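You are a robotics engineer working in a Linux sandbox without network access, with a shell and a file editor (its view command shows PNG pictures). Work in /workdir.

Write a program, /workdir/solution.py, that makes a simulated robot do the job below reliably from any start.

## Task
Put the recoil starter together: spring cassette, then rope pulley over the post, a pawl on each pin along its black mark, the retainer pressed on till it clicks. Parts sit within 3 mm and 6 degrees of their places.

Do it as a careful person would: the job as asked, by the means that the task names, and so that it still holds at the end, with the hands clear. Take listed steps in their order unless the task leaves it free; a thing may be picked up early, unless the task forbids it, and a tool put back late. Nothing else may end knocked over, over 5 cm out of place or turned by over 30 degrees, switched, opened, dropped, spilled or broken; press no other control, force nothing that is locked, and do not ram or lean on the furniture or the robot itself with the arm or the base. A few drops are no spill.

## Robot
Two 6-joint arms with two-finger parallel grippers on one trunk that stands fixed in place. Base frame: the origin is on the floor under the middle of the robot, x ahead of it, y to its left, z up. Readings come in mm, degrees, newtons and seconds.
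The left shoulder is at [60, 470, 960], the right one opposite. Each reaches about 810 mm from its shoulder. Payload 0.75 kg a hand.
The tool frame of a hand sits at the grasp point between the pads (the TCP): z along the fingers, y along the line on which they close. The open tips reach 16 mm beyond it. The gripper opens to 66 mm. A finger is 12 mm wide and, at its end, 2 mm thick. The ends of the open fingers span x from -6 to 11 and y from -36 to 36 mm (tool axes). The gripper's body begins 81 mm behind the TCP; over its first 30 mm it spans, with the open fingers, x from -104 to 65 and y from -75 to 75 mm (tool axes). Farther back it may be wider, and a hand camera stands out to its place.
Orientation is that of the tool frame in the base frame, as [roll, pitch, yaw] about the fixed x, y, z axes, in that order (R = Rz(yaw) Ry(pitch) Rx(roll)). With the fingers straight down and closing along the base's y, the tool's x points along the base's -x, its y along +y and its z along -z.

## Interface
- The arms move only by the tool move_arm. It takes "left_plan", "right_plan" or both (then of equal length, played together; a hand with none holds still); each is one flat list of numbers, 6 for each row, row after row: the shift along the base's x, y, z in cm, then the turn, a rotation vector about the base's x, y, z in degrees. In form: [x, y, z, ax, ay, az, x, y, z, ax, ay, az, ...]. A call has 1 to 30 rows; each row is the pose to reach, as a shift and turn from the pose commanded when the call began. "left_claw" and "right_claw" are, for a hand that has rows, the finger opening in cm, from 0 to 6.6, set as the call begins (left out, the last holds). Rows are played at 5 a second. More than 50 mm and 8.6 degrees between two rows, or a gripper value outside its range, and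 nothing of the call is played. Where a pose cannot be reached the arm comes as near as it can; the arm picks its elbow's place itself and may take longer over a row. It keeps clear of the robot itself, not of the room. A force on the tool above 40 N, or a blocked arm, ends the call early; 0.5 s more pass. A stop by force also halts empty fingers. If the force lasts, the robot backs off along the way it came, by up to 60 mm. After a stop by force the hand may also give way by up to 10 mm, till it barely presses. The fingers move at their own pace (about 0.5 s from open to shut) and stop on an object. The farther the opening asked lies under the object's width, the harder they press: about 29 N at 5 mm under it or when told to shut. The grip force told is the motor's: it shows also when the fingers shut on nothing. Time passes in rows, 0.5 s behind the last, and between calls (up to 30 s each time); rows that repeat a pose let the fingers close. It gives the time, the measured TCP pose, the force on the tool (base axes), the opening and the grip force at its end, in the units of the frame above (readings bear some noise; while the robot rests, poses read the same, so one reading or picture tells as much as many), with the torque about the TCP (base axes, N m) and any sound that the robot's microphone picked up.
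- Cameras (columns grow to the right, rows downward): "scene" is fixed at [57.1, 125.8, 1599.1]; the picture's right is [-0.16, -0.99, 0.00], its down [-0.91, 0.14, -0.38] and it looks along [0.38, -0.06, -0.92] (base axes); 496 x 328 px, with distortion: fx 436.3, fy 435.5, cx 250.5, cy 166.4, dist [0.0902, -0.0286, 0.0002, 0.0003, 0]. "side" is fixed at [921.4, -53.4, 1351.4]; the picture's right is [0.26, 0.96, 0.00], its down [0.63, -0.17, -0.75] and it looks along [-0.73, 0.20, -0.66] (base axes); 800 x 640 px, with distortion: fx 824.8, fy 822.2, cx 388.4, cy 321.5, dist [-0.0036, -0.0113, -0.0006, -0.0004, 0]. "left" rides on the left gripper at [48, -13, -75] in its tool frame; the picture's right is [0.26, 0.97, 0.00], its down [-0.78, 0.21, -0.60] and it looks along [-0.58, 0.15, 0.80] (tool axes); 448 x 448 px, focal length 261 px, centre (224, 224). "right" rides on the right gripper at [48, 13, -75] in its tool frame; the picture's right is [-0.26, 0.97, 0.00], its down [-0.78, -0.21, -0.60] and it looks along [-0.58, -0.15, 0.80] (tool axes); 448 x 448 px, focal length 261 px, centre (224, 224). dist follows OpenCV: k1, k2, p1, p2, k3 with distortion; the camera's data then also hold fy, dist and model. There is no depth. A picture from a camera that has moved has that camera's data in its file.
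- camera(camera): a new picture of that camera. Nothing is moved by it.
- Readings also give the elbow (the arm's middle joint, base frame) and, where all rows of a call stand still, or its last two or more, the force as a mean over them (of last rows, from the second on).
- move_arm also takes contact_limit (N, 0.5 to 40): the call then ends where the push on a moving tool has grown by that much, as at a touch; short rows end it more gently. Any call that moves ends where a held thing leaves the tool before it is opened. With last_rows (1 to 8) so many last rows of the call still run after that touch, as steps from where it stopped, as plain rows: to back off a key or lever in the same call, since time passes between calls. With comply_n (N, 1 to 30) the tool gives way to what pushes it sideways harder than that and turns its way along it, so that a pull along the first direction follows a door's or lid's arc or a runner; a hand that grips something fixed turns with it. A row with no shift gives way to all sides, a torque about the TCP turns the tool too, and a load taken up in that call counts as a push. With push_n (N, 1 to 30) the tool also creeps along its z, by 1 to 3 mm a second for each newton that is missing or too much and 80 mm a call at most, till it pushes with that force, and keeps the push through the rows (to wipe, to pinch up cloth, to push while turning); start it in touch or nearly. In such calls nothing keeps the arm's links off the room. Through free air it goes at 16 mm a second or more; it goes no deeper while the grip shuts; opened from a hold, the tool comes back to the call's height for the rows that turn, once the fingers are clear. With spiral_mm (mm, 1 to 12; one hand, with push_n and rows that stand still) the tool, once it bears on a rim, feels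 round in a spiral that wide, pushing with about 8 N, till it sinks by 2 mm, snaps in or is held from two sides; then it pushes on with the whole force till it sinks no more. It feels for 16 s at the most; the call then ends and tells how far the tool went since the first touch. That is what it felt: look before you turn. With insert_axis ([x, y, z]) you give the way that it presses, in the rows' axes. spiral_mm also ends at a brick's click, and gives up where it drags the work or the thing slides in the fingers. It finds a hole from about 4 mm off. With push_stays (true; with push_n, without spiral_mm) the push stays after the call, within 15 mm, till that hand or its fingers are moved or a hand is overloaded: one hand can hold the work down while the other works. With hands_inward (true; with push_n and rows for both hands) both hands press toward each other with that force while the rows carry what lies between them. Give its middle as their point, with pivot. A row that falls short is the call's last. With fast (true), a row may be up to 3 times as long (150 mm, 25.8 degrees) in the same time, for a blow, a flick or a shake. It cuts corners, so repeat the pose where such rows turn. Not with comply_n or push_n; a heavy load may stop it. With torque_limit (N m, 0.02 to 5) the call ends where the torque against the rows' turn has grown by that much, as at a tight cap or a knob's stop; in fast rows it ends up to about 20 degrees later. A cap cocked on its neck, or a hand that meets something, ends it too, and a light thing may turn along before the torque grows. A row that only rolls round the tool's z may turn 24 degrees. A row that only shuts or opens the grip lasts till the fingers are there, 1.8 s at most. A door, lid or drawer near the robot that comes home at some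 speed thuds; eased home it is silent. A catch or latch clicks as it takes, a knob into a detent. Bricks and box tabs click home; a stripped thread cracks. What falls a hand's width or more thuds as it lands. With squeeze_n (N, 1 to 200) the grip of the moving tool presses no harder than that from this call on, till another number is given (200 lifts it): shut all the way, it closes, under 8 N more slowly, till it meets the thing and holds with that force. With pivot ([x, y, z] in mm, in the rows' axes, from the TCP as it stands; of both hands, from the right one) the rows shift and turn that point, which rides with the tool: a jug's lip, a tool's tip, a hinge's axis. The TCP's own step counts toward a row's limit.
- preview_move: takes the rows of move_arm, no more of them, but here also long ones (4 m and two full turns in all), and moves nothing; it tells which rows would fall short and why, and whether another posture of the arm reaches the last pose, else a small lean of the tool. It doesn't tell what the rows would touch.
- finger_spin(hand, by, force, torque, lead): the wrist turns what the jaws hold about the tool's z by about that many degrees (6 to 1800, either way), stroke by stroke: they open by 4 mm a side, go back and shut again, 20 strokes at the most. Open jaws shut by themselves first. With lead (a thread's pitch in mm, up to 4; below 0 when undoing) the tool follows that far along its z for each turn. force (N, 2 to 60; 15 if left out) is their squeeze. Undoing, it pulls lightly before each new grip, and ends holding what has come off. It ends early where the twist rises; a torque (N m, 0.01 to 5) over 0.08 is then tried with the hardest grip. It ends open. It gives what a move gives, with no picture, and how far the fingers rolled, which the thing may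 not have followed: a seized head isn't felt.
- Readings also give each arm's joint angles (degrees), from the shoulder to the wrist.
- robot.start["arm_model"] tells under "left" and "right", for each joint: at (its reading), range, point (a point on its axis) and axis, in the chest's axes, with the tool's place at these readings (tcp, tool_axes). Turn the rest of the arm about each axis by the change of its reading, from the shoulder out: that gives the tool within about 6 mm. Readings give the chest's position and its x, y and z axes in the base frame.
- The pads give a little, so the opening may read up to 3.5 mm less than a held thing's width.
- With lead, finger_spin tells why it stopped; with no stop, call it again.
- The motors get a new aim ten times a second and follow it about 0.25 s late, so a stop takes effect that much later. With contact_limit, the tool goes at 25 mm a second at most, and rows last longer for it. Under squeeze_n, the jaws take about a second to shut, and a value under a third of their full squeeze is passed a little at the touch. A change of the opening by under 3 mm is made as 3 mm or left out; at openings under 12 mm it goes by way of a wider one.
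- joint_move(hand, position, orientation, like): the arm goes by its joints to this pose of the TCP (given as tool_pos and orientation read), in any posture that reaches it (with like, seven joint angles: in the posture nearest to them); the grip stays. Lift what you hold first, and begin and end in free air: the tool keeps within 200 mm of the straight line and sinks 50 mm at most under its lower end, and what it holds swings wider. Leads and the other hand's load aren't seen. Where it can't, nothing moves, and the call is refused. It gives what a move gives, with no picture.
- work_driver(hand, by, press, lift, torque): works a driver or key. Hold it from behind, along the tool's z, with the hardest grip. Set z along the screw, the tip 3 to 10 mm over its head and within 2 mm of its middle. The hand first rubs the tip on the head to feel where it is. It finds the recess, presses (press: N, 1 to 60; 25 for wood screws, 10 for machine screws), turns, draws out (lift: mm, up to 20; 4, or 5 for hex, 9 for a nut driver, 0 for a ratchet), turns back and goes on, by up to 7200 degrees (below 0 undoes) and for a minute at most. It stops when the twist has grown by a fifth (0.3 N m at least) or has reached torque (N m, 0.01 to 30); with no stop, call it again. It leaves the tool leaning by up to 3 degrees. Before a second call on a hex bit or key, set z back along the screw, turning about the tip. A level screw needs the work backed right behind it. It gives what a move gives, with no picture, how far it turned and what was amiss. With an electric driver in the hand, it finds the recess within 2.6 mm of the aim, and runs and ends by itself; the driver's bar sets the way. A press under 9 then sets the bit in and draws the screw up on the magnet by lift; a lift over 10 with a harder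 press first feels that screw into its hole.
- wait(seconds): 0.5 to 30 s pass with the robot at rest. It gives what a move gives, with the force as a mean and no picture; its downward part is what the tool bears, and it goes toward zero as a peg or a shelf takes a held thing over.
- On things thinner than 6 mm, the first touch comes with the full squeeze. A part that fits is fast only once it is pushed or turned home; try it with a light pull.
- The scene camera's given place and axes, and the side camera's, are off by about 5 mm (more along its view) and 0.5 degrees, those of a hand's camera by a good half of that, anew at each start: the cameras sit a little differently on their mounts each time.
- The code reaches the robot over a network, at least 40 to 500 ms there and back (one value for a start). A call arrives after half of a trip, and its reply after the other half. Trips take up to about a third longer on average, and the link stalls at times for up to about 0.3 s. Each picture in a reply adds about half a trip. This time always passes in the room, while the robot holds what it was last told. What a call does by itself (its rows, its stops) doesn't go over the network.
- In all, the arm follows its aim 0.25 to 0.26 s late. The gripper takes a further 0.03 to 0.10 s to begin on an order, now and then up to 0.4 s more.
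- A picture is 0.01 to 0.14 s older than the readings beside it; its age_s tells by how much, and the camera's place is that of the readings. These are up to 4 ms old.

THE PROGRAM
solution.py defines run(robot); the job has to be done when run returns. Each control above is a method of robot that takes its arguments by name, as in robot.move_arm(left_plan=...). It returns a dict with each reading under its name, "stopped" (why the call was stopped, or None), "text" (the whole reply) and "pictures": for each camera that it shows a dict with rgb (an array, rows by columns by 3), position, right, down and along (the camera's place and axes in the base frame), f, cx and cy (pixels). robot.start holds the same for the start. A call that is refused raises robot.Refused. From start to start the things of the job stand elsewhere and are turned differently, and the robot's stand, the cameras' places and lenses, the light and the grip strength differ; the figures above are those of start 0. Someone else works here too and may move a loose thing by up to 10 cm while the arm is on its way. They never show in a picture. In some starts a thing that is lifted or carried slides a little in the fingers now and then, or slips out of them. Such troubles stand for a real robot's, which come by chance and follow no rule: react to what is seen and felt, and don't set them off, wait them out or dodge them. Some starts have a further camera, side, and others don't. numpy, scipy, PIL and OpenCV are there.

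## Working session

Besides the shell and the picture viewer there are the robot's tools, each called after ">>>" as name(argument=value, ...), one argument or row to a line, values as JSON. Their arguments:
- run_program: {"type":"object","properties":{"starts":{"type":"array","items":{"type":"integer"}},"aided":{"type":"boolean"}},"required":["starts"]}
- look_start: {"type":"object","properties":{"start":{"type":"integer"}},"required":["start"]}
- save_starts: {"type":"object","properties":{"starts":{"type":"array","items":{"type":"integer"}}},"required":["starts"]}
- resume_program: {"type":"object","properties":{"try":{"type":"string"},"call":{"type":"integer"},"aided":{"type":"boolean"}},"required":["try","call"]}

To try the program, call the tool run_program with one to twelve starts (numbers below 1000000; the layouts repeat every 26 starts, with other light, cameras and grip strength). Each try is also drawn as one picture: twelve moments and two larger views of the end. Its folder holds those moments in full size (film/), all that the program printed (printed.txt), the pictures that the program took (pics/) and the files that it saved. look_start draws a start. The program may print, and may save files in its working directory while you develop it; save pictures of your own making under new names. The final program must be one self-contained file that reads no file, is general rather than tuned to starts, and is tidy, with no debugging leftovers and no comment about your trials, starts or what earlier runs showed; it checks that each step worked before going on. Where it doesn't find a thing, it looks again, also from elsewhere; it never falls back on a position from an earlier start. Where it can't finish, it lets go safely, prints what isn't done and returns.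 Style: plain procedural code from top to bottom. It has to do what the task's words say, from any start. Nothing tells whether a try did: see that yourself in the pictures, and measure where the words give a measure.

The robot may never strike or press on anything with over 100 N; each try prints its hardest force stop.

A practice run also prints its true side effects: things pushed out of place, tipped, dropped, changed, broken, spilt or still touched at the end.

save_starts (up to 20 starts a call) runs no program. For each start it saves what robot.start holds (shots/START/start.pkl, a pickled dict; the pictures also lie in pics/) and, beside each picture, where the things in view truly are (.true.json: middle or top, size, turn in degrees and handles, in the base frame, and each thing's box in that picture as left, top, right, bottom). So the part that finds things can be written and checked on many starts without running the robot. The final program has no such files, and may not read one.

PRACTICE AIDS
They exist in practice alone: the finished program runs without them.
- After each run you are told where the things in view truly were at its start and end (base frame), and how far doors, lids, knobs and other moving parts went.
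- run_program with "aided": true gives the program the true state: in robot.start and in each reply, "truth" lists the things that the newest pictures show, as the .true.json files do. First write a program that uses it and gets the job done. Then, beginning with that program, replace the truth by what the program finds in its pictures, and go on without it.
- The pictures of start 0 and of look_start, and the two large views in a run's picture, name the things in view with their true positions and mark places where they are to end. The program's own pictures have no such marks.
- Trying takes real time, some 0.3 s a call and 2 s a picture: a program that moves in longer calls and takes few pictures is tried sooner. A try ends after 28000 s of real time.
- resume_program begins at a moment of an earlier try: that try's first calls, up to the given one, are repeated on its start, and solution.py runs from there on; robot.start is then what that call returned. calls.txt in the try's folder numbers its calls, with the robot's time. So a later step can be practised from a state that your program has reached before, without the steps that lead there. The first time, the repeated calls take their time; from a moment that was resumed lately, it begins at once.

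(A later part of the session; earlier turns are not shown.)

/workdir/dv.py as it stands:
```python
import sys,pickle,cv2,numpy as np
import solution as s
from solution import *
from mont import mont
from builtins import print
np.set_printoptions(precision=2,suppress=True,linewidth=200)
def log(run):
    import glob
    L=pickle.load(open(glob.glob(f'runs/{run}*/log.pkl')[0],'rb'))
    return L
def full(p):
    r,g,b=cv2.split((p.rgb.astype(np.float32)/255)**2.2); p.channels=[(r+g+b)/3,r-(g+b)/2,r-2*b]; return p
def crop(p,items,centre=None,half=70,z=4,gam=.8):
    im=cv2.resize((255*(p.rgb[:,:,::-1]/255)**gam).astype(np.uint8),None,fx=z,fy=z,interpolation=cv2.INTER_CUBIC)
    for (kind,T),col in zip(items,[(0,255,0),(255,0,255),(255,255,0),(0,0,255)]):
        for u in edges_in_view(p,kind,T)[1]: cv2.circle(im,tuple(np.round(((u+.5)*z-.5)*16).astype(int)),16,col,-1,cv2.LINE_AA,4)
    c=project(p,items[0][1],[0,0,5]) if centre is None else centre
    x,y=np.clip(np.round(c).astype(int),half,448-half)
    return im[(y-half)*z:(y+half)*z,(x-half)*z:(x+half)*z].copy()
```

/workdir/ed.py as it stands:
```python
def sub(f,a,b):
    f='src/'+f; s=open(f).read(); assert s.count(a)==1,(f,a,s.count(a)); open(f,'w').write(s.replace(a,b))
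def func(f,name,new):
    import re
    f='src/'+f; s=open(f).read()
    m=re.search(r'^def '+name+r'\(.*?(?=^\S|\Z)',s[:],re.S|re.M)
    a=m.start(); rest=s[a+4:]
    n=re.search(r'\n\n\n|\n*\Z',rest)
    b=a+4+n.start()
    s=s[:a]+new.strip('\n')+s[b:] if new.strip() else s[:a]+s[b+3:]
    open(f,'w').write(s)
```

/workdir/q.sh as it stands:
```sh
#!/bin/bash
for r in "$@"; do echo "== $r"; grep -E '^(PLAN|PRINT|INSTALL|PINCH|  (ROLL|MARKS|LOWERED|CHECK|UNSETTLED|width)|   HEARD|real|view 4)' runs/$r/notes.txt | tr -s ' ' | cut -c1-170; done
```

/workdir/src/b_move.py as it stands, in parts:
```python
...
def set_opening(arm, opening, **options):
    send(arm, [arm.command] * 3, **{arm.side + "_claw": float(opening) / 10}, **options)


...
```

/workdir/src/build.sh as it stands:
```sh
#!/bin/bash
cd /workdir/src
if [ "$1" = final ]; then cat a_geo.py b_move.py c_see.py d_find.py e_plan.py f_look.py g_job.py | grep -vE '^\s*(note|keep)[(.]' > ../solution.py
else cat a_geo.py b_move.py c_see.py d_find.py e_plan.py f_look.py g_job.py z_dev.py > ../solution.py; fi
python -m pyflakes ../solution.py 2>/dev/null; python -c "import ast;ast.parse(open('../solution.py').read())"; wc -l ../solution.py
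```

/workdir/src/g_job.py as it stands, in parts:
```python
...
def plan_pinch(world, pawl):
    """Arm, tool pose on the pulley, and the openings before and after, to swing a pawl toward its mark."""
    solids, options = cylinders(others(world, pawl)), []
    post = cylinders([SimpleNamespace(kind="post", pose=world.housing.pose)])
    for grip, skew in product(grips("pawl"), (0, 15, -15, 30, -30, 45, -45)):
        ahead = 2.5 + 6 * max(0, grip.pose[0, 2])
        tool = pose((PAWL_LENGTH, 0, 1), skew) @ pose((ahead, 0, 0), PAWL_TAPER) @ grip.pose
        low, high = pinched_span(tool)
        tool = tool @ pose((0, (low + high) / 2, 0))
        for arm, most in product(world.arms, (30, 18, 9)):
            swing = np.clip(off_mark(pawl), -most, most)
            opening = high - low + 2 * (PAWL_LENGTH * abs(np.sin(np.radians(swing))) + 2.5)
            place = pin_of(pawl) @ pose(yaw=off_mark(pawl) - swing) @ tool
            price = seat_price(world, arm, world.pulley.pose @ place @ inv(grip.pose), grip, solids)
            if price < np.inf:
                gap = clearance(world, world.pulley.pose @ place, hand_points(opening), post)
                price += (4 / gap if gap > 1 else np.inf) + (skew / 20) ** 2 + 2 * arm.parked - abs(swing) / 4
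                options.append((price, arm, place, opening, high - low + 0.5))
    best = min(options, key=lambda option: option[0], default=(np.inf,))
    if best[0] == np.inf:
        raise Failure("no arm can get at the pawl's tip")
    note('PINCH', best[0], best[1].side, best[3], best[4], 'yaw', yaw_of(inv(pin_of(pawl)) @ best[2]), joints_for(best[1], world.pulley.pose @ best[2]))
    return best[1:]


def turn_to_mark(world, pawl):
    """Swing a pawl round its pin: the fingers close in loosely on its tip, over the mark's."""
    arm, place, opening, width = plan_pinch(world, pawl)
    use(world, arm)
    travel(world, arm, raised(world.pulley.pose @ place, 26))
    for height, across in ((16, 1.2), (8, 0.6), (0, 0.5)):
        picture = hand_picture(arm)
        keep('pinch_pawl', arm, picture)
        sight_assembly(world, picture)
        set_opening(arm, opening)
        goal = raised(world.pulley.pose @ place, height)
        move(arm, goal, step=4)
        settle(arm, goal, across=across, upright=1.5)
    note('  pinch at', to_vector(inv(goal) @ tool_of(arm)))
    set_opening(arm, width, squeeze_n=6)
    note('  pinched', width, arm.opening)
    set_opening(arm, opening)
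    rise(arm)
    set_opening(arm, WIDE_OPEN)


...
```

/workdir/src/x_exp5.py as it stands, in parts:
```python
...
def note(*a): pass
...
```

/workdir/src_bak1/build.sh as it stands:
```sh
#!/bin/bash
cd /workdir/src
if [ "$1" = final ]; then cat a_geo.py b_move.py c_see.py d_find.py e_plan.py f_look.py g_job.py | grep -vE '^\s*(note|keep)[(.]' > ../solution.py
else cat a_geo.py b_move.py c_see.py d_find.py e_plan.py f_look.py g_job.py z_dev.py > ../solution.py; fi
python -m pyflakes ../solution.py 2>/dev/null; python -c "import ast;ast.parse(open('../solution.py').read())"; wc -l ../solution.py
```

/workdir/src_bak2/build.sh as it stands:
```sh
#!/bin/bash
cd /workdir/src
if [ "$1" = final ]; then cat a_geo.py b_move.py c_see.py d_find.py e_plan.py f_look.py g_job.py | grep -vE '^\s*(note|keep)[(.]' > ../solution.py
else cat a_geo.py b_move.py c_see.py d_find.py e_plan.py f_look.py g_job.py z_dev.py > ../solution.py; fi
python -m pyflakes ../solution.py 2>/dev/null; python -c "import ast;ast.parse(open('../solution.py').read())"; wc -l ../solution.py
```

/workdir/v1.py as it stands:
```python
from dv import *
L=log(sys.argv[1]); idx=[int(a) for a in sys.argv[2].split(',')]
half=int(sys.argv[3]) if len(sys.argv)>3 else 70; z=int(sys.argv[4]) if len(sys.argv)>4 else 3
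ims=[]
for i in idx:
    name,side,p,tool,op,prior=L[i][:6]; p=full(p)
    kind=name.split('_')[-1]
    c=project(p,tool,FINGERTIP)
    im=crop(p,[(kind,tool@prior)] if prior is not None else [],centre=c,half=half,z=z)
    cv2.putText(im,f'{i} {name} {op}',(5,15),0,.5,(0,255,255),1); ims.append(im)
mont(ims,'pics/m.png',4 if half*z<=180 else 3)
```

>>> resume_program(
  try="030_start59",
  call=251,
)

```text
start 59: the program ran to its end; ended at 596 s after 115 calls; force stops 0; side effects: none; picture: runs/031_start59/film.png
truly, at the start (base frame, mm): starter housing middle [505.0, -8.0, 729.0], turned 44.0 degrees; spring cassette middle [614.0, -144.0, 707.0], turned 24.0 degrees; rope pulley middle [330.0, 49.0, 718.0], turned -58.0 degrees; starter pawl middle [499.0, -222.0, 706.0], turned -110.0 degrees; starter pawl middle [511.0, 136.0, 706.0], turned 112.0 degrees; retainer middle [445.0, -142.0, 709.0], turned -61.0 degrees; fuel bottle cap middle [530.0, 247.0, 886.0], turned -45.0 degrees; fuel bottle middle [530.0, 247.0, 797.0], turned -45.0 degrees; funnel middle [643.0, 163.0, 752.0], turned -45.0 degrees
truly, at the end (base frame, mm): starter housing middle [505.0, -11.0, 729.0], turned 43.0 degrees; spring cassette middle [512.0, -18.0, 711.0], turned 41.0 degrees; rope pulley middle [511.0, -18.0, 732.0], turned -63.0 degrees; starter pawl middle [497.0, -8.0, 743.0], turned 128.0 degrees; starter pawl middle [524.0, -29.0, 743.0], turned -52.0 degrees; retainer middle [512.0, -19.0, 756.0], turned -75.0 degrees; ink pad middle [452.0, 693.0, 710.0], turned -45.0 degrees; rubber stamp middle [325.0, 764.0, 741.0], turned -35.0 degrees; index card middle [530.0, 530.0, 703.0], turned -39.0 degrees; fuel bottle cap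 middle [530.0, 247.0, 886.0], turned -45.0 degrees; spark plugs carton middle [99.0, 629.0, 729.0], turned -54.0 degrees
truly, parts that move: parts scale tare button slides from 0 (shut) to 2 (open) mm: -0 at the start, -0 to -0 on the way, -0 at the end
The starter is assembled.
```

```bash
cd /workdir && ./q.sh 031_start59; grep -E 'pinch|shut' runs/031_start59/notes.txt
```

```text
== 031_start59
INSTALL retainer call 251
 MARKS 2 [-1.43 6.11]
PINCH 3.87 right 15.83 7.29 yaw -15.0 [ 46.05 60.47 52.68 -10.92 41.94 -149.88]
 MARKS 2 [-0.94 4.02]
PINCH 4.38 right 14.45 7.29 yaw -15.0 [ 46.14 60.17 53.33 -11.45 41.78 -148.66]
 MARKS 2 [-0.85 4.06]
PINCH 4.27 right 14.48 7.29 yaw -15.0 [ 46.25 59.83 54.03 -11.83 41.54 -147.84]
 MARKS 2 [-0.61 0.47]
PLAN retainer 4.16 right tilt 20 w 20.5 seat [0. 0.] [ 37.23 41.53 98.96 22.3 20.13 -39.04]
 width 21.0
 LOWERED retainer 1.3
 HEARD 357 579.6 ['heard: snap']
 CHECK retainer 0.77 [-0.16 -0.29 0.51 -0.25 0.08 0. ]
PRINT The starter is assembled.
real 407.61 cpu 8.44
  [1 pinch_pawl t=415.4]
  [2 pinch_pawl t=423.6]
  [3 pinch_pawl t=428.4]
  pinch at [ 0.24  0.35 -1.02 -0.18  0.26 -0.07]
  pinched 7.29 8.0
  [5 pinch_pawl t=460.2]
  [6 pinch_pawl t=469.6]
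  [7 pinch_pawl t=473.4]
  pinch at [ 0.16  0.09  0.28  0.28  0.45 -0.19]
  pinched 7.29 8.5
  [9 pinch_pawl t=506.4]
  [10 pinch_pawl t=514.7]
  [11 pinch_pawl t=519.4]
  pinch at [-0.12 -0.44 -1.05  0.16  0.08 -0.35]
  pinched 7.29 6.0
  shut 21.0 557.2
  shut 21.0 558.5
```

```bash
cd /workdir && python - <<'EOF'
from ed import *
sub('g_job.py','arm, place, opening, width = plan_pinch(world, pawl)','arm, place, opening = plan_pinch(world, pawl)')
sub('g_job.py','''    set_opening(arm, width, squeeze_n=6)
    note('  pinched', width, arm.opening)
''','''    set_opening(arm, 0, squeeze_n=6)
    note('  pinched', arm.opening)
''')
sub('g_job.py','options.append((price, arm, place, opening, high - low + 0.5))','options.append((price, arm, place, opening))')
sub('g_job.py',"best[3], best[4], 'yaw'","best[3], 'yaw'")
sub('g_job.py','"""Arm, tool pose on the pulley, and the openings before and after, to swing a pawl toward its mark."""','"""Arm, tool pose on the pulley and opening with which to swing a pawl toward its mark."""')
sub('g_job.py','the fingers close in loosely on its tip','the fingers close gently on its tip')
EOF
src/build.sh
```

```text
1703 ../solution.py
```

>>> run_program(
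  starts=[74,58,62,53,54,56],
)

```text
start 74: the program ran to its end; ended at 512 s after 350 calls; force stops 0; side effects: none; picture: runs/032_start74/film.png
truly, at the start (base frame, mm): starter housing middle [429.0, 52.0, 729.0], turned -49.0 degrees; spring cassette middle [316.0, 272.0, 707.0], turned 40.0 degrees; rope pulley middle [353.0, 162.0, 718.0], turned -59.0 degrees; starter pawl middle [329.0, -12.0, 706.0], turned 38.0 degrees; starter pawl middle [560.0, 22.0, 706.0], turned 61.0 degrees; retainer middle [434.0, -127.0, 709.0], turned 166.0 degrees; fuel bottle cap middle [424.0, 354.0, 886.0], turned -45.0 degrees; fuel bottle middle [424.0, 354.0, 797.0], turned -45.0 degrees; funnel middle [537.0, 269.0, 752.0], turned -45.0 degrees; hose clips carton middle [615.0, 113.0, 737.0], turned -31.0 degrees
truly, at the end (base frame, mm): starter housing middle [426.0, 55.0, 729.0], turned -52.0 degrees; rope pulley middle [418.0, 48.0, 732.0], turned -125.0 degrees; starter pawl middle [420.0, 61.0, 749.0], turned 82.0 degrees; starter pawl middle [415.0, 31.0, 743.0], turned -113.0 degrees; retainer middle [434.0, -127.0, 709.0], turned 166.0 degrees; fuel bottle cap middle [424.0, 354.0, 886.0], turned -45.0 degrees; fuel bottle middle [424.0, 354.0, 797.0], turned -45.0 degrees; parts scale tare button middle [593.0, 459.0, 721.0], slid to -0.0 (shut 0.0, open 2.0); parts scale middle [615.0, 559.0, 711.0], turned -45.0 degrees
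truly, parts that move: parts scale tare button slides from 0 (shut) to 2 (open) mm: -0 at the start, -0 to -0 on the way, -0 at the end
Trouble: the pawl is not to be seen at its place.
Trouble: the pawl is not where it was.
Trouble: no arm can bring the pawl to its seat.
Trouble: no arm can bring the pawl to its seat.
Trouble: no arm can bring the pawl to its seat.
Trouble: no arm can bring the pawl to its seat.
Trouble: no arm can bring the pawl to its seat.
Not done: pawl, retainer

start 58: the program ran to its end; ended at 478 s after 293 calls; force stops 0; side effects: none; picture: runs/032_start58/film.png
truly, at the start (base frame, mm): starter housing middle [443.0, -69.0, 729.0], turned -101.0 degrees; spring cassette middle [474.0, 106.0, 707.0], turned 168.0 degrees; rope pulley middle [372.0, 96.0, 718.0], turned -157.0 degrees; starter pawl middle [571.0, 73.0, 706.0], turned 45.0 degrees; starter pawl middle [444.0, -179.0, 706.0], turned 160.0 degrees; retainer middle [574.0, -63.0, 709.0], turned 73.0 degrees; fuel bottle cap middle [650.0, 100.0, 886.0], turned -90.0 degrees; fuel bottle middle [650.0, 100.0, 797.0], turned -90.0 degrees; hose clips carton middle [615.0, -205.0, 737.0], turned -76.0 degrees; funnel middle [670.0, -40.0, 752.0], turned -90.0 degrees
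truly, at the end (base frame, mm): starter housing middle [443.0, -68.0, 729.0], turned -101.0 degrees; spring cassette middle [433.0, -67.0, 711.0], turned 125.0 degrees; rope pulley middle [434.0, -67.0, 732.0], turned 153.0 degrees; starter pawl middle [451.0, -67.0, 743.0], turned -18.0 degrees; starter pawl middle [416.0, -66.0, 743.0], turned 166.0 degrees; retainer middle [433.0, -66.0, 756.0], turned 110.0 degrees; spark plugs carton middle [615.0, 675.0, 729.0], turned -99.0 degrees
truly, parts that move: parts scale tare button slides from 0 (shut) to 2 (open) mm: -0 at the start, -0 to -0 on the way, -0 at the end
The starter is assembled.

start 62: the program ran to its end; ended at 489 s after 272 calls; force stops 0; side effects: none; picture: runs/032_start62/film.png
truly, at the start (base frame, mm): starter housing middle [298.0, -79.0, 729.0], turned -142.0 degrees; spring cassette middle [437.0, 88.0, 707.0], turned 24.0 degrees; rope pulley middle [299.0, 122.0, 718.0], turned -94.0 degrees; starter pawl middle [525.0, 122.0, 706.0], turned 49.0 degrees; starter pawl middle [443.0, 17.0, 706.0], turned 31.0 degrees; retainer middle [441.0, -186.0, 709.0], turned 103.0 degrees; hose clips carton middle [565.0, -155.0, 737.0], turned -76.0 degrees; fuel bottle cap middle [600.0, 150.0, 886.0], turned -90.0 degrees; funnel middle [620.0, 10.0, 752.0], turned -90.0 degrees; fuel bottle middle [600.0, 150.0, 797.0], turned -90.0 degrees
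truly, at the end (base frame, mm): starter housing middle [298.0, -74.0, 729.0], turned -143.0 degrees; spring cassette middle [292.0, -66.0, 711.0], turned -28.0 degrees; rope pulley middle [292.0, -66.0, 732.0], turned -57.0 degrees; starter pawl middle [307.0, -75.0, 743.0], turned -47.0 degrees; starter pawl middle [277.0, -56.0, 743.0], turned 134.0 degrees; retainer middle [291.0, -66.0, 756.0], turned 124.0 degrees
truly, parts that move: parts scale tare button slides from 0 (shut) to 2 (open) mm: -0 at the start, -0 to -0 on the way, -0 at the end
The starter is assembled.

start 53: the program ran to its end; ended at 395 s after 254 calls; force stops 0; side effects: none; picture: runs/032_start53/film.png
truly, at the start (base frame, mm): starter housing middle [491.0, -20.0, 729.0], turned -82.0 degrees; spring cassette middle [531.0, 142.0, 707.0], turned 132.0 degrees; rope pulley middle [427.0, 140.0, 718.0], turned 180.0 degrees; starter pawl middle [506.0, -179.0, 706.0], turned 163.0 degrees; starter pawl middle [326.0, -109.0, 706.0], turned -139.0 degrees; retainer middle [427.0, -149.0, 709.0], turned 8.0 degrees; fuel bottle cap middle [700.0, 150.0, 886.0], turned -90.0 degrees; fuel bottle middle [700.0, 150.0, 797.0], turned -90.0 degrees; hose clips carton middle [665.0, -155.0, 737.0], turned -76.0 degrees; funnel middle [720.0, 10.0, 752.0], turned -90.0 degrees
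truly, at the end (base frame, mm): starter housing middle [489.0, -16.0, 729.0], turned -83.0 degrees; spring cassette middle [479.0, -18.0, 711.0], turned 93.0 degrees; rope pulley middle [479.0, -17.0, 732.0], turned -38.0 degrees; starter pawl middle [463.0, -13.0, 743.0], turned 155.0 degrees; starter pawl middle [496.0, -21.0, 743.0], turned -26.0 degrees; retainer middle [479.0, -18.0, 756.0], turned -1.0 degrees
truly, parts that move: parts scale tare button slides from 0 (shut) to 2 (open) mm: -0 at the start, -0 to -0 on the way, -0 at the end
The starter is assembled.

start 54: the program ran to its end; ended at 389 s after 237 calls; force stops 0; side effects: none; picture: runs/032_start54/film.png
truly, at the start (base frame, mm): starter housing middle [426.0, 84.0, 729.0], turned 118.0 degrees; spring cassette middle [486.0, 290.0, 707.0], turned 56.0 degrees; rope pulley middle [569.0, 209.0, 718.0], turned 179.0 degrees; starter pawl middle [584.0, 36.0, 706.0], turned 159.0 degrees; starter pawl middle [506.0, -35.0, 706.0], turned -57.0 degrees; retainer middle [520.0, -108.0, 709.0], turned 59.0 degrees; fuel bottle cap middle [530.0, 389.0, 886.0], turned -45.0 degrees; fuel bottle middle [530.0, 389.0, 797.0], turned -45.0 degrees; funnel middle [643.0, 304.0, 752.0], turned -45.0 degrees; parts scale tare button middle [699.0, 494.0, 721.0], slid to -0.0 (shut 0.0, open 2.0); hose clips carton middle [721.0, 148.0, 737.0], turned -31.0 degrees
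truly, at the end (base frame, mm): starter housing middle [424.0, 85.0, 729.0], turned 119.0 degrees; spring cassette middle [434.0, 90.0, 711.0], turned 113.0 degrees; rope pulley middle [434.0, 90.0, 732.0], turned -134.0 degrees; starter pawl middle [677.0, 216.0, 706.0], turned -16.0 degrees; starter pawl middle [439.0, 106.0, 743.0], turned 58.0 degrees; retainer middle [520.0, -108.0, 709.0], turned 59.0 degrees; fuel bottle cap middle [530.0, 389.0, 886.0], turned -45.0 degrees; fuel bottle middle [530.0, 389.0, 797.0], turned -45.0 degrees; index card middle [530.0, 672.0, 703.0], turned -39.0 degrees
truly, parts that move: parts scale tare button slides from 0 (shut) to 2 (open) mm: -0 at the start, -0 to -0 on the way, -0 at the end
Trouble: the fingers have missed the pawl.
Trouble: the fingers have missed the pawl.
Trouble: the left arm was stopped: stopped in row 18 (left hand): the held thing left the tool; the commanded 
Trouble: no arm can bring the pawl to its seat.
Trouble: no arm can bring the pawl to its seat.
Trouble: no arm can bring the pawl to its seat.
Trouble: no arm can bring the pawl to its seat.
Trouble: no arm can bring the pawl to its seat.
Not done: pawl, retainer

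start 56: the program ran to its end; ended at 491 s after 280 calls; force stops 0; side effects: none; picture: runs/032_start56/film.png
truly, at the start (base frame, mm): starter housing middle [439.0, -97.0, 729.0], turned -91.0 degrees; spring cassette middle [532.0, 53.0, 707.0], turned 2.0 degrees; rope pulley middle [367.0, 78.0, 718.0], turned -40.0 degrees; starter pawl middle [320.0, -189.0, 706.0], turned 157.0 degrees; starter pawl middle [300.0, -88.0, 706.0], turned 152.0 degrees; retainer middle [391.0, -244.0, 709.0], turned 112.0 degrees; fuel bottle cap middle [650.0, 100.0, 886.0], turned -90.0 degrees; hose clips carton middle [615.0, -205.0, 737.0], turned -76.0 degrees; fuel bottle middle [650.0, 100.0, 797.0], turned -90.0 degrees; funnel middle [670.0, -40.0, 752.0], turned -90.0 degrees
truly, at the end (base frame, mm): starter housing middle [439.0, -96.0, 729.0], turned -89.0 degrees; spring cassette middle [429.0, -96.0, 711.0], turned -13.0 degrees; rope pulley middle [429.0, -97.0, 732.0], turned -59.0 degrees; starter pawl middle [444.0, -107.0, 743.0], turned -50.0 degrees; starter pawl middle [415.0, -87.0, 743.0], turned 131.0 degrees; retainer middle [429.0, -96.0, 756.0], turned 127.0 degrees; spark plugs carton middle [615.0, 675.0, 729.0], turned -99.0 degrees
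truly, parts that move: parts scale tare button slides from 0 (shut) to 2 (open) mm: -0 at the start, -0 to -0 on the way, -0 at the end
Trouble: the right arm was stopped: stopped in row 8 (right hand): the held thing left the tool; the commanded
Trouble: the pulley lies badly in the fingers.
Trouble: the right arm was stopped: stopped in row 1 (right hand): the held thing left the tool; the commanded
The starter is assembled.
```

```bash
cd /workdir && ./q.sh 032_start74 032_start54 032_start56
```

```text
== 032_start74
INSTALL cassette call 0
view 4 [ 0. 0.08 0.14 4.92 0.81 -3.55] [429.03 58.68 701.15] -48.15 misfit 0.68 base [0. 0. 0.85] 0.0
PLAN cassette 0.39 left tilt 0 w 54.4 seat [0. 0.] [-35.92 29.13 126.6 -4.92 23.23 -17.37]
 width 54.7
 LOWERED cassette -0.01
 CHECK cassette 0.88 [-0.81 0.35 0.54 0.03 0.09 -0. ]
INSTALL pulley call 69
PLAN pulley 0.53 left tilt 0 w 52.0 seat [0. 0.] [-44.68 37.24 102.6 -4.92 39.13 -28.65]
 width 51.1
 LOWERED pulley 0.38
 CHECK pulley 0.88 [-0.05 0.46 0.85 0.07 0.06 -0.01]
INSTALL pawl call 116
PLAN pawl 2.69 left tilt 0 w 10.5 relay [340. 120.] [-59.42 60.48 55.96 -4.92 62.53 27.64]
 width 11.2
PLAN pawl 0.48 left tilt 0 w 10.5 seat [-17. 0.] [-51.39 42.76 93.94 -4.92 42.27 3.25]
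 width 11.2
 LOWERED pawl 4.32
 LOWERED pawl 5.59
 LOWERED pawl 4.16
 LOWERED pawl 3.52
 ROLL 5.33
 ROLL 6.19
 ROLL -0.69
 CHECK pawl 0.39 [-2.65 -1.37 0.44 -0.19 0.1 26.33]
PRINT Trouble: the pawl is not to be seen at its place.
INSTALL pawl call 237
PLAN pawl 6.88 left tilt 35 w 10.5 relay [400. 200.] [-45.06 66.67 50.91 24.09 33.17 -44.86]
 width 11.2
PLAN pawl 1.54 left tilt -5 w 10.5 seat [17. 0.] [-38.2 43.26 93.19 -5.63 47.49 -2.07]
 width 11.0
 LOWERED pawl 2.33
 ROLL -6.11
 ROLL -5.91
 ROLL -0.19
 CHECK pawl 0.92 [ 0.48 -0.45 -0.65 -0.74 -0.12 0.31]
INSTALL pawl call 311
view 4 [-0. 0.04 0.06 -0.51 -1.37 -0.2 ] [423.53 46.61 699.08] -51.61 misfit 0.85 base [ 2.02 16.22 3.14] 1.05
PLAN pawl 3.78 right tilt 20 w 10.5 relay [380. -40.] [33.1 65.5 48.7 -1.87 47.17 6.56]
PRINT Trouble: the pawl is not where it was.
INSTALL pawl call 340
PRINT Trouble: no arm can bring the pawl to its seat.
INSTALL pawl call 344
PRINT Trouble: no arm can bring the pawl to its seat.
INSTALL pawl call 345
PRINT Trouble: no arm can bring the pawl to its seat.
INSTALL pawl call 346
PRINT Trouble: no arm can bring the pawl to its seat.
INSTALL pawl call 347
PRINT Trouble: no arm can bring the pawl to its seat.
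PRINT Not done: pawl, retainer
real 382.01 cpu 31.92
== 032_start54
INSTALL cassette call 0
view 4 [-0. -0. -0.04 -0.8 -1.04 -1.48] [437.89 86.62 700.99] 117.44 misfit 0.71 base [0. 0. 1.01] 0.0
PLAN cassette 1.15 left tilt -5 w 54.4 seat [0. 0.] [-25.16 46.81 85.93 5.75 51.67 48.08]
 width 54.6
 LOWERED cassette 0.43
 CHECK cassette 0.91 [-0.08 -0.24 0.6 0.24 0.16 0. ]
INSTALL pulley call 68
PLAN pulley 0.85 left tilt 5 w 52.0 seat [0. 0.] [-26.38 60.13 54.69 -2.47 62.21 38.02]
 width 53.0
 LOWERED pulley 0.7
 CHECK pulley 0.87 [-0.06 0.58 0.64 0.07 -0.22 0.18]
INSTALL pawl call 108
PLAN pawl 12.41 left tilt 40 w 10.5 relay [500. 260.] [-55.38 66.31 54.43 42.85 31.95 -62.14]
 width 0.0
PRINT Trouble: the fingers have missed the pawl.
INSTALL pawl call 123
PLAN pawl 10.74 left tilt 35 w 10.5 relay [480. 180.] [-35.41 67.69 49.14 -22.33 33.28 39.18]
 width 0.0
PRINT Trouble: the fingers have missed the pawl.
INSTALL pawl call 140
PLAN pawl 7.77 left tilt 35 w 10.5 relay [480. 240.] [-48.02 66.56 51.54 -0.83 27.99 4. ]
 width 11.3
PLAN pawl 0.71 left tilt -5 w 10.5 seat [17. 0.] [-30.99 48.51 82.07 6.17 53.27 56.11]
 width 10.9
 LOWERED pawl 0.5
 ROLL -4.46
 ROLL 0.7
 CHECK pawl 0.95 [-1.03 -0.37 -1.52 -0.51 0.4 -1.14]
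INSTALL pawl call 210
PLAN pawl 8.54 left tilt 40 w 10.5 relay [500. 260.] [-39.91 67.19 52.57 7.02 21.48 -6.93]
 width 10.5
 HEARD 225 356.9 ['stopped in row 18 (left hand): the held thing left the tool; the commanded pose is now the measured one']
PRINT Trouble: the left arm was stopped: stopped in row 18 (left hand): the held thing left the tool; the commanded pose is now the measured one.
INSTALL pawl call 227
PRINT Trouble: no arm can bring the pawl to its seat.
INSTALL pawl call 231
PRINT Trouble: no arm can bring the pawl to its seat.
INSTALL pawl call 232
PRINT Trouble: no arm can bring the pawl to its seat.
INSTALL pawl call 233
PRINT Trouble: no arm can bring the pawl to its seat.
INSTALL pawl call 234
PRINT Trouble: no arm can bring the pawl to its seat.
PRINT Not done: pawl, retainer
real 261.45 cpu 23.14
== 032_start56
INSTALL cassette call 0
view 4 [ 0. 0.16 -0.14 -0.61 -0.18 0.16] [430.77 -98.31 700.42] -91.46 misfit 0.87 base [0. 0. 1.58] -0.0
PLAN cassette 10.07 left tilt 30 w 54.4 seat [0. 0.] [-40.7 57.53 68.41 -5.25 24.22 8.52]
view 4 [-0. 0.05 0.12 1.63 -1.22 0.47] [436.1 -93.22 701.32] -90.56 misfit 0.57 base [-5.34 -5.08 0.68] -0.9
PLAN cassette 9.08 left tilt 30 w 54.4 seat [0. 0.] [-40.11 57.18 69.1 -6.61 24.91 7.55]
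 width 54.3
 LOWERED cassette -0.09
 CHECK cassette 0.87 [ 0.12 -0.26 0.27 -0.11 0.07 0.01]
INSTALL pulley call 75
PLAN pulley 2.96 right tilt 15 w 52.0 seat [0. 0.] [59.98 64.61 46.44 2.15 54.18 -5.73]
 width 51.3
 HEARD 93 186.5 ['stopped in row 8 (right hand): the held thing left the tool; the commanded pose is now the measured one']
PRINT Trouble: the right arm was stopped: stopped in row 8 (right hand): the held thing left the tool; the commanded pose is now the measured one.
INSTALL pulley call 96
PLAN pulley 3.6 right tilt 15 w 52.0 seat [0. 0.] [60.29 65.03 45.5 1.88 54.67 -4.78]
 width 51.1
PRINT Trouble: the pulley lies badly in the fingers.
 HEARD 118 247.9 ['stopped in row 1 (right hand): the held thing left the tool; the commanded pose is now the measured one']
PRINT Trouble: the right arm was stopped: stopped in row 1 (right hand): the held thing left the tool; the commanded pose is now the measured one.
INSTALL pulley call 119
PLAN pulley 3.63 right tilt 20 w 52.0 seat [0. 0.] [60.28 59.57 57.89 2.5 42.76 -5.07]
 width 51.5
 LOWERED pulley 0.57
 CHECK pulley 0.91 [0.29 0.38 0.53 0.22 0.23 0.01]
INSTALL pawl call 169
PLAN pawl 1.13 right tilt 0 w 10.5 seat [-17. 0.] [57.56 44.05 91.4 0.61 44.73 6.24]
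 width 11.0
 LOWERED pawl 2.25
 ROLL -0.08
 CHECK pawl 0.96 [-0.25 -0.27 -0.46 -0.69 0.12 -0.88]
INSTALL pawl call 203
PLAN pawl 3.26 right tilt -15 w 10.5 seat [17. 0.] [48.43 43.51 94.86 -1.74 56.69 -6.2 ]
 width 11.2
 LOWERED pawl 2.05
 ROLL 1.11
 CHECK pawl 0.75 [-0.65 -0.25 -1.38 0.64 0.02 0.12]
INSTALL retainer call 237
 MARKS 2 [-2.23 -0.4 ]
PLAN retainer 0.34 right tilt 0 w 20.5 seat [0. 0.] [ 33.97 36.9 106.81 0.61 36.45 3.8 ]
 width 20.7
 LOWERED retainer 1.03
 HEARD 271 474.1 ['heard: snap']
 CHECK retainer 0.79 [ 0.65 0.32 -0.77 0.88 0.45 0. ]
PRINT The starter is assembled.
real 331.84 cpu 25.68
```

```bash
cd /workdir && ./q.sh 032_start58 032_start62 032_start53 | grep -E '==|MARKS|CHECK pawl|LOWERED pawl|PINCH|UNSET'; grep -h shut runs/032_start58/notes.txt
```

```text
== 032_start58
 LOWERED pawl 1.03
 CHECK pawl 0.92 [-0.66 0.29 -1.17 0.68 0.43 -0.26]
 LOWERED pawl 1.9
 CHECK pawl 0.93 [ 0.53 -0.94 -0.9 -0.75 0.04 -4.32]
 MARKS 2 [ 2.42 -3.69]
PINCH 0.55 right 13.68 yaw 180.0 [ 45.36 56.82 56.15 3.44 63.28 -29.79]
 MARKS 2 [ 1.83 -2.84]
== 032_start62
 LOWERED pawl 2.01
 CHECK pawl 0.78 [-0.51 -0.59 -0.39 0.19 0.4 -0.67]
 LOWERED pawl 2.27
 CHECK pawl 0.92 [-0.1 -0.62 -0.51 -1.45 0.12 -3.22]
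 MARKS 2 [-1.93 -0.57]
== 032_start53
 LOWERED pawl 0.45
 CHECK pawl 0.97 [-0.43 -0.58 -0.34 -1.23 0.18 0.63]
 LOWERED pawl 2.23
 CHECK pawl 0.93 [ 0.08 -0.92 -0.66 -1.89 0.4 -0.95]
 MARKS 2 [-0.13 -0.13]
  shut 52.5 93.6
  shut 52.5 94.7
  shut 51.3 163.0
  shut 51.3 164.2
  shut 11.1 212.7
  shut 11.1 213.8
  shut 11.4 284.3
  shut 11.1 285.5
  shut 11.4 363.8
  shut 11.1 364.9
  shut 21.0 440.7
  shut 21.0 441.9
```

```bash
cd /workdir && awk '/^INSTALL pawl/{n++} n==1' runs/032_start74/notes.txt | tr -s ' ' | cut -c1-170 | sed -n '28,150p' | grep -vE 'housing q|by pawl|pulley off'
```

```text
 [26 see_pawl t=213.9]
 sight pawl [336. 122.] 0.8 [340.36 118.94 701.69] 139.68
PLAN pawl 0.48 left tilt 0 w 10.5 seat [-17. 0.] [-51.39 42.76 93.94 -4.92 42.27 3.25]
 way 0 22.22 2
 [27 over_pawl t=218.6]
 over 0.81 [-0.08 -0.38 0.05 -0.14 -0.13 0.06] -0.25
 [28 over_pawl t=221.5]
 over 0.84 [ 0.32 0.12 0.21 -0.07 -0.16 0.05] -0.04
 z 0.0 [ 0.7 -1.34 -0.69] [-1.4, 2.5, 2.1] 41.8
 grip at [-0.7 1.34 0.69 0.48 0.34 0.17]
 shut 11.2 228.5
 shut 11.2 229.7
 width 11.2
 [29 held_pawl t=232.7]
 held 0.79 [-1.61 -0.35 0.81 -0.28 -0.06 -0.05] loose 0.81 [-1.22 -0.41 1.56 -0.96 -0.51 0.19]
 way 1 2.0 3
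 [30 aim_pawl t=235.8]
 held 0.75 [-1.62 -0.31 0.95 -0.2 0.17 -0.49] loose 0.79 [-3.04 -0.94 -0.21 -3.75 4.66 -0.2 ]
 pulley q 0.84 [-0.06 -0.28 0.71 0.02 0.06 -0.02]
 [31 aim_pawl t=243.3]
 held 0.57 [0.49 0.23 0.21 0.54 0.03 0.2 ] loose 0.87 [-4.16 -0.88 -1.86 -2.46 5.73 -0.54]
 pulley q 0.83 [-0.03 -0.26 0.76 0.03 0. 0.08]
 lined [ -2.81 0.52 -10.2 0.09 6.14 0.09]
 [32 aim_pawl t=249.4]
 held 0.87 [ 0.05 -0.01 0.13 0.11 0.07 0.03] loose 0.87 [-0.05 0.01 0.63 0.1 2.14 0.12]
 pulley q 0.84 [ 0.01 -0.12 0.64 0.04 -0.04 0.04]
 lined [ 0.09 0.45 -14.72 0.34 -0.07 -0.07]
 z 11.81 [ 0.29 -0.89 11.06] [-6.8, 6.2, 2.0] 11.2
 z 8.81 [-0.62 -0.22 7.89] [-6.0, 5.0, 2.8] 11.2
 z 5.81 [-0.89 0.34 6.1 ] [-6.4, 4.9, 2.7] 11.2
 z 2.81 [-0.68 0.21 5.9 ] [-8.5, 8.4, 7.7] 11.2
 z -0.19 [ 0.04 -0.55 5.6 ] [-10.3, 9.6, 8.4] 11.2
 z -3.19 [-0.33 -0.35 4.32] [-9.2, 7.7, 10.4] 11.2
 LOWERED pawl 4.32
 [33 aim_pawl t=256.3]
 held 0.72 [ 0.19 0.04 0.49 0.89 -0.02 0.54] loose 0.92 [0.59 0.04 3.16 0.5 5.85 0.93]
 pulley q 0.86 [-0.02 -0.12 0.7 -0.08 -0.07 -0.31]
 [34 aim_pawl t=263.5]
 held 0.86 [ 0.03 -0.03 0.11 -0.01 0.05 -0.01] loose 0.94 [-0.59 0.08 -0.26 0.97 3.34 -0.04]
 pulley q 0.85 [-0.07 -0.23 0.71 0.05 -0.1 0.16]
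 lined [ 0.02 -0.13 -12.51 -0.09 -0.24 0.2 ]
 z 9.38 [ 0.23 -0.6 11.07] [-2.6, 1.6, 1.8] 11.2
 z 6.38 [-0.42 0.16 7.23] [-5.0, 4.7, 4.1] 11.2
 z 3.38 [-0.48 0.17 7.11] [-10.9, 10.4, 8.4] 11.2
 z 0.38 [-0.9 0.18 5.92] [-2.0, 2.7, 9.8] 11.2
 z -2.62 [-0.82 -0.05 5.59] [-0.4, 2.0, 10.2] 11.2
 LOWERED pawl 5.59
 [35 aim_pawl t=269.9]
 held 0.76 [ 0.53 -0.15 0.78 0.23 -0.22 0.84] loose 0.94 [ 1.2 -0.11 3.43 0.53 1.38 1.81]
 pulley q 0.9 [ 0.09 -0.21 0.5 0.58 -0.02 0.95]
 [36 aim_pawl t=274.3]
 held 0.96 [-0.13 -0.12 -0.35 -0.39 0.22 -0.43] loose 0.94 [-0.2 -0.11 -0.64 -0.36 0.21 -0.48]
 pulley q 0.86 [-0.12 0.22 0.87 -0.01 -0.08 -1.12]
 lined [ 0.85 -0.9 -11.58 0.04 0.19 -0.79]
 [37 aim_pawl t=279.1]
 held 0.9 [ 0.32 0. 0.49 0.29 -0.75 0.04] loose 0.88 [ 0.48 0.07 0.29 0.68 -2.49 -0.13]
 pulley q 0.91 [ 0.03 -0.25 0.65 0.33 -0.16 0.67]
 lined [ -0.25 0.31 -13.61 0.26 -1.32 0.27]
 z 10.56 [ 2.39 -1.43 12.98] [14.5, -12.6, -4.3] 11.2
 z 7.56 [ 0.08 -0.8 9. ] [2.6, -2.6, 1.9] 11.2
 z 4.56 [-0.39 -0.06 6.53] [-7.2, 6.9, 4.0] 11.2
 z 1.56 [ 0.41 -0.19 4.6 ] [3.2, -1.9, 5.1] 11.2
 z -1.24 [ 0.61 -0.19 4.3 ] [4.3, -2.7, 7.5] 11.2
 z -3.74 [ 0.57 -0.12 4.16] [-7.8, 8.8, 8.7] 11.2
 LOWERED pawl 4.16
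 [38 aim_pawl t=285.9]
 held 0.92 [-0.02 -0.09 -0.07 -0.15 0.06 0.36] loose 0.9 [ 1.53 -0.13 2.27 -0.32 -5.63 -1.2 ]
 pulley q 0.88 [ 0.28 0.06 0.76 -0.01 -0. -1.8 ]
 [39 aim_pawl t=289.1]
 held 0.92 [-0.05 -0.1 -0.19 -0.17 -0.01 -0.91] loose 0.9 [-0.11 -0.09 -0.51 -0.11 -0.22 -0.94]
 pulley q 0.85 [ 0.01 -0.21 0.83 -0.01 -0.05 0.13]
 lined [ 0.12 -0.29 -12.72 0.2 -0.6 1.26]
 z 9.53 [-0.78 0.8 9.38] [3.4, -3.5, -3.9] 11.2
 z 6.53 [-0.89 0.72 7.01] [-7.4, 6.6, 2.1] 11.2
 z 3.53 [-0.93 1.87 3.76] [-10.5, 10.4, 3.9] 11.2
 z 1.57 [-0.62 1.55 3.43] [5.9, -4.8, 6.2] 11.2
 z -0.06 [-0.52 1.55 3.33] [3.6, -2.1, 7.7] 11.2
 z -1.59 [-0.51 1.56 3.34] [-10.1, 8.8, 7.8] 11.2
 z -3.13 [-0.51 1.45 3.34] [-7.7, 8.1, 9.6] 11.2
 z -4.67 [-0.11 1.43 3.52] [7.6, -5.9, 11.8] 11.2
 LOWERED pawl 3.52
 [40 aim_pawl t=297.2]
 held 0.94 [-0.16 -0.05 -0.48 0.36 0.09 -0.15] loose 0.98 [-0.2 0.2 -1.06 1.81 -0.64 -0.39]
 pulley q 0.85 [ 0.03 -0.17 0.79 -0.05 -0.11 -4.66]
 ROLL 5.33
 [41 aim_pawl t=299.5]
 held 0.98 [-0.02 -0.16 -0.13 -0.4 -0.08 0.52] loose 1.0 [-0.25 0.18 -1.01 1.74 -0.29 -0.2 ]
 pulley q 0.87 [-0.24 -0.03 0.73 -0.16 -0.18 -5.09]
```

```bash
cd /workdir && python v1.py 032_start74 29,30,31,32,33,34,35,38,40,42,43,44 45 4
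```

```text
(no output)
```

View /workdir/pics/m.png

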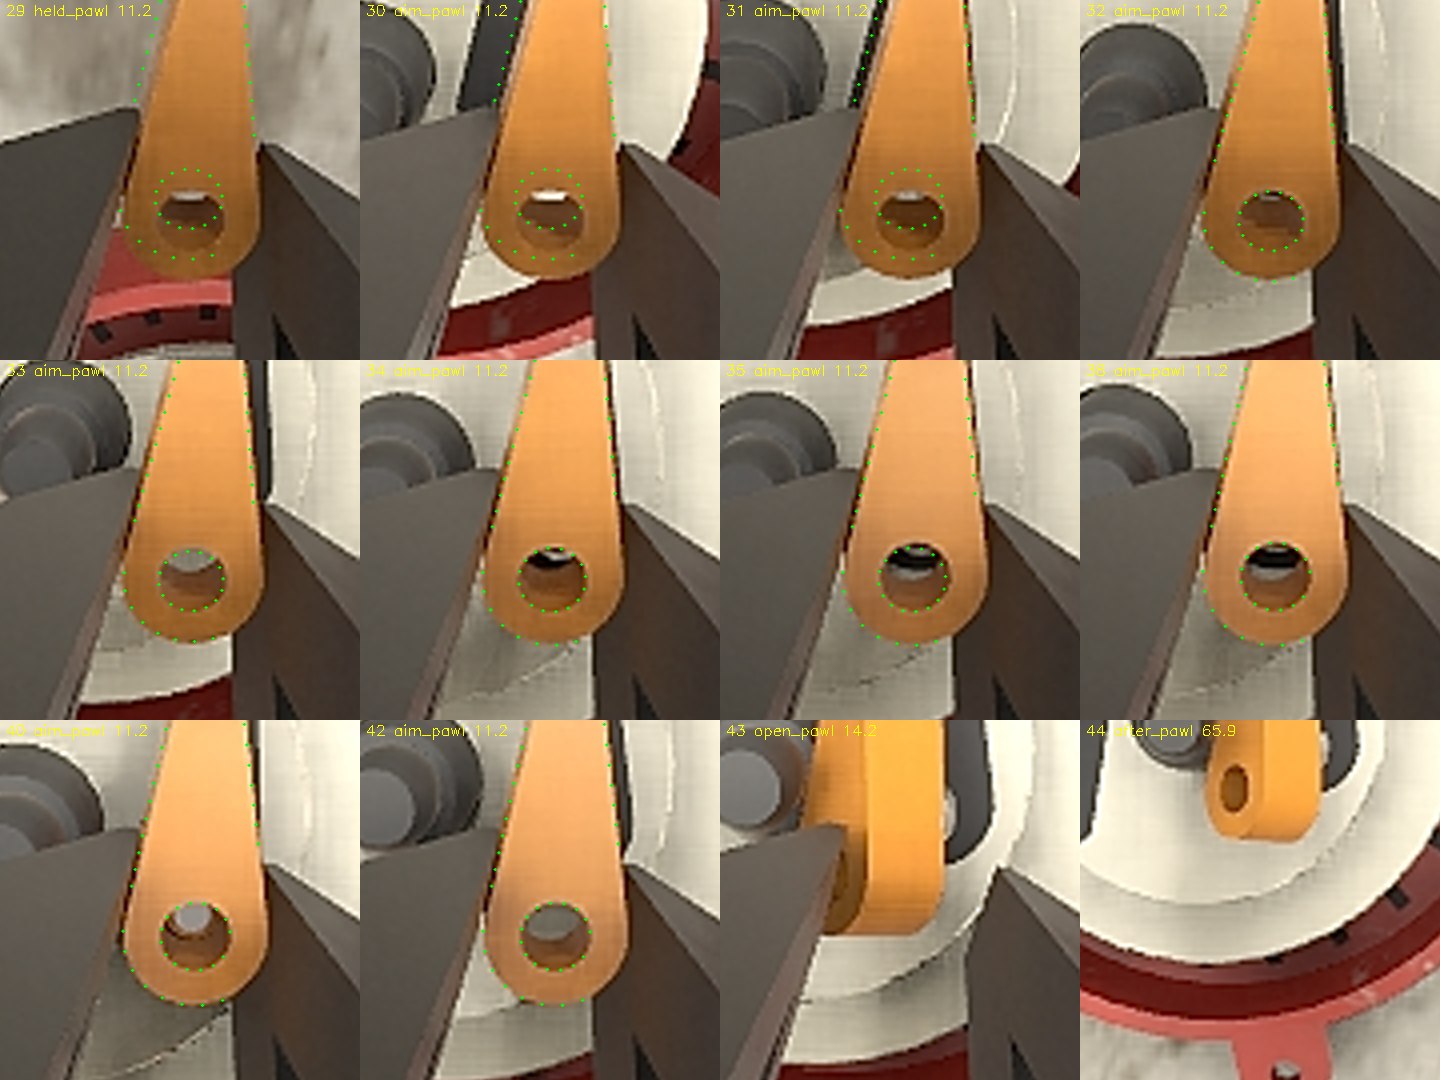

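```bash
cd /workdir && awk '/^INSTALL pawl/{n++} n==1||n==2||n==4||n==5' runs/032_start54/notes.txt | tr -s ' ' | cut -c1-170 | grep -vE 'housing q|by pawl|pulley off' | head -90; python v1.py 032_start54 21,22,24,25,28,29,42,43,44 70 3
```

```text
INSTALL pawl call 108
 way 1 3.2 3
 [20 see_pawl t=170.4]
 sight pawl [508. -36.] 0.97 [501.67 -41.36 702.09] 31.75
 direct inf relay 12.41 easiest 0.3
PLAN pawl 12.41 left tilt 40 w 10.5 relay [500. 260.] [-55.38 66.31 54.43 42.85 31.95 -62.14]
 way 0 14.64 2
 [21 over_pawl t=176.3]
 over 0.99 [0.29 0.33 0.53 0.51 0.05 0.21] 0.62
 [22 over_pawl t=179.3]
 over 0.99 [ 0.15 -0.37 0.17 0.42 -0. -0.24] 0.79
 z 0.0 [ 1.15 -0.86 2.13] [5.3, -8.3, -3.2] 42.1
 z -2.13 [-0.63 -0.91 0.33] [-4.0, 5.5, 5.2] 41.7
 grip at [ 0.63 0.91 -0.33 0.66 0.22 0.52]
 shut 0.0 187.4
 shut 0.0 188.6
 width 0.0
PRINT Trouble: the fingers have missed the pawl.
INSTALL pawl call 123
 way 0 24.19 2
 [23 see_pawl t=198.2]
 sight pawl [584. 32.] 0.99 [589.14 39.41 701.93] -111.62
 direct inf relay 10.74 easiest 0.3
PLAN pawl 10.74 left tilt 35 w 10.5 relay [480. 180.] [-35.41 67.69 49.14 -22.33 33.28 39.18]
 way 0 20.14 2
 [24 over_pawl t=204.8]
 over 0.99 [-0.69 -0.1 0.29 -0.25 0.26 -0.01] 0.22
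 [25 over_pawl t=207.8]
 over 0.99 [ 0.13 0.23 0.48 -0.2 0.14 -0.09] 0.7
 z 0.0 [ 0.91 -0.78 2.04] [8.1, -6.1, -1.5] 42.1
 z -2.04 [-0.41 0.26 -0.05] [-6.7, 3.8, 5.0] 42.1
 grip at [ 0.41 -0.26 0.05 0.21 0.29 -0.05]
 shut 0.0 216.8
 shut 0.0 218.1
 width 0.0
PRINT Trouble: the fingers have missed the pawl.
INSTALL pawl call 210
 way 0 7.51 2
 [41 see_pawl t=331.2]
 sight pawl [602. 24.] 0.99 [599.23 29.48 701.93] -69.3
 direct inf relay 8.54 easiest 0.32
PLAN pawl 8.54 left tilt 40 w 10.5 relay [500. 260.] [-39.91 67.19 52.57 7.02 21.48 -6.93]
 way 0 20.46 2
 [42 over_pawl t=337.6]
 over 1.0 [-0.11 0.87 0.57 -0.19 0.09 -0.09] 0.5
 [43 over_pawl t=340.6]
 over 0.99 [-0. -0.37 0.13 -0.13 0.24 0.2 ] 0.63
 z 0.3 [-0.7 -0.94 0.13] [7.8, -7.6, -1.7] 41.7
 grip at [ 0.7 0.94 -0.13 0.68 0.18 0.04]
 shut 10.9 347.8
 shut 10.5 349.0
 width 10.5
 [44 held_pawl t=351.9]
 held 0.93 [ 2.25 0.44 0.69 -0.66 1.22 -5.49] loose 0.98 [ 3.34 0.78 0.3 -1.79 1.2 -5.77]
 way 0 9.03 2
 HEARD 225 356.9 ['stopped in row 18 (left hand): the held thing left the tool; the commanded pose is now the measured one']
PRINT Trouble: the left arm was stopped: stopped in row 18 (left hand): the held thing left the tool; the commanded pose is now the measured one.
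INSTALL pawl call 227
 way 8 -0.29 2
 [45 see_pawl t=366.8]
 sight pawl [678. 214.] 1.0 [677.39 205.09 701.81] 73.4
 direct inf relay inf easiest 0.32
PRINT Trouble: no arm can bring the pawl to its seat.
```

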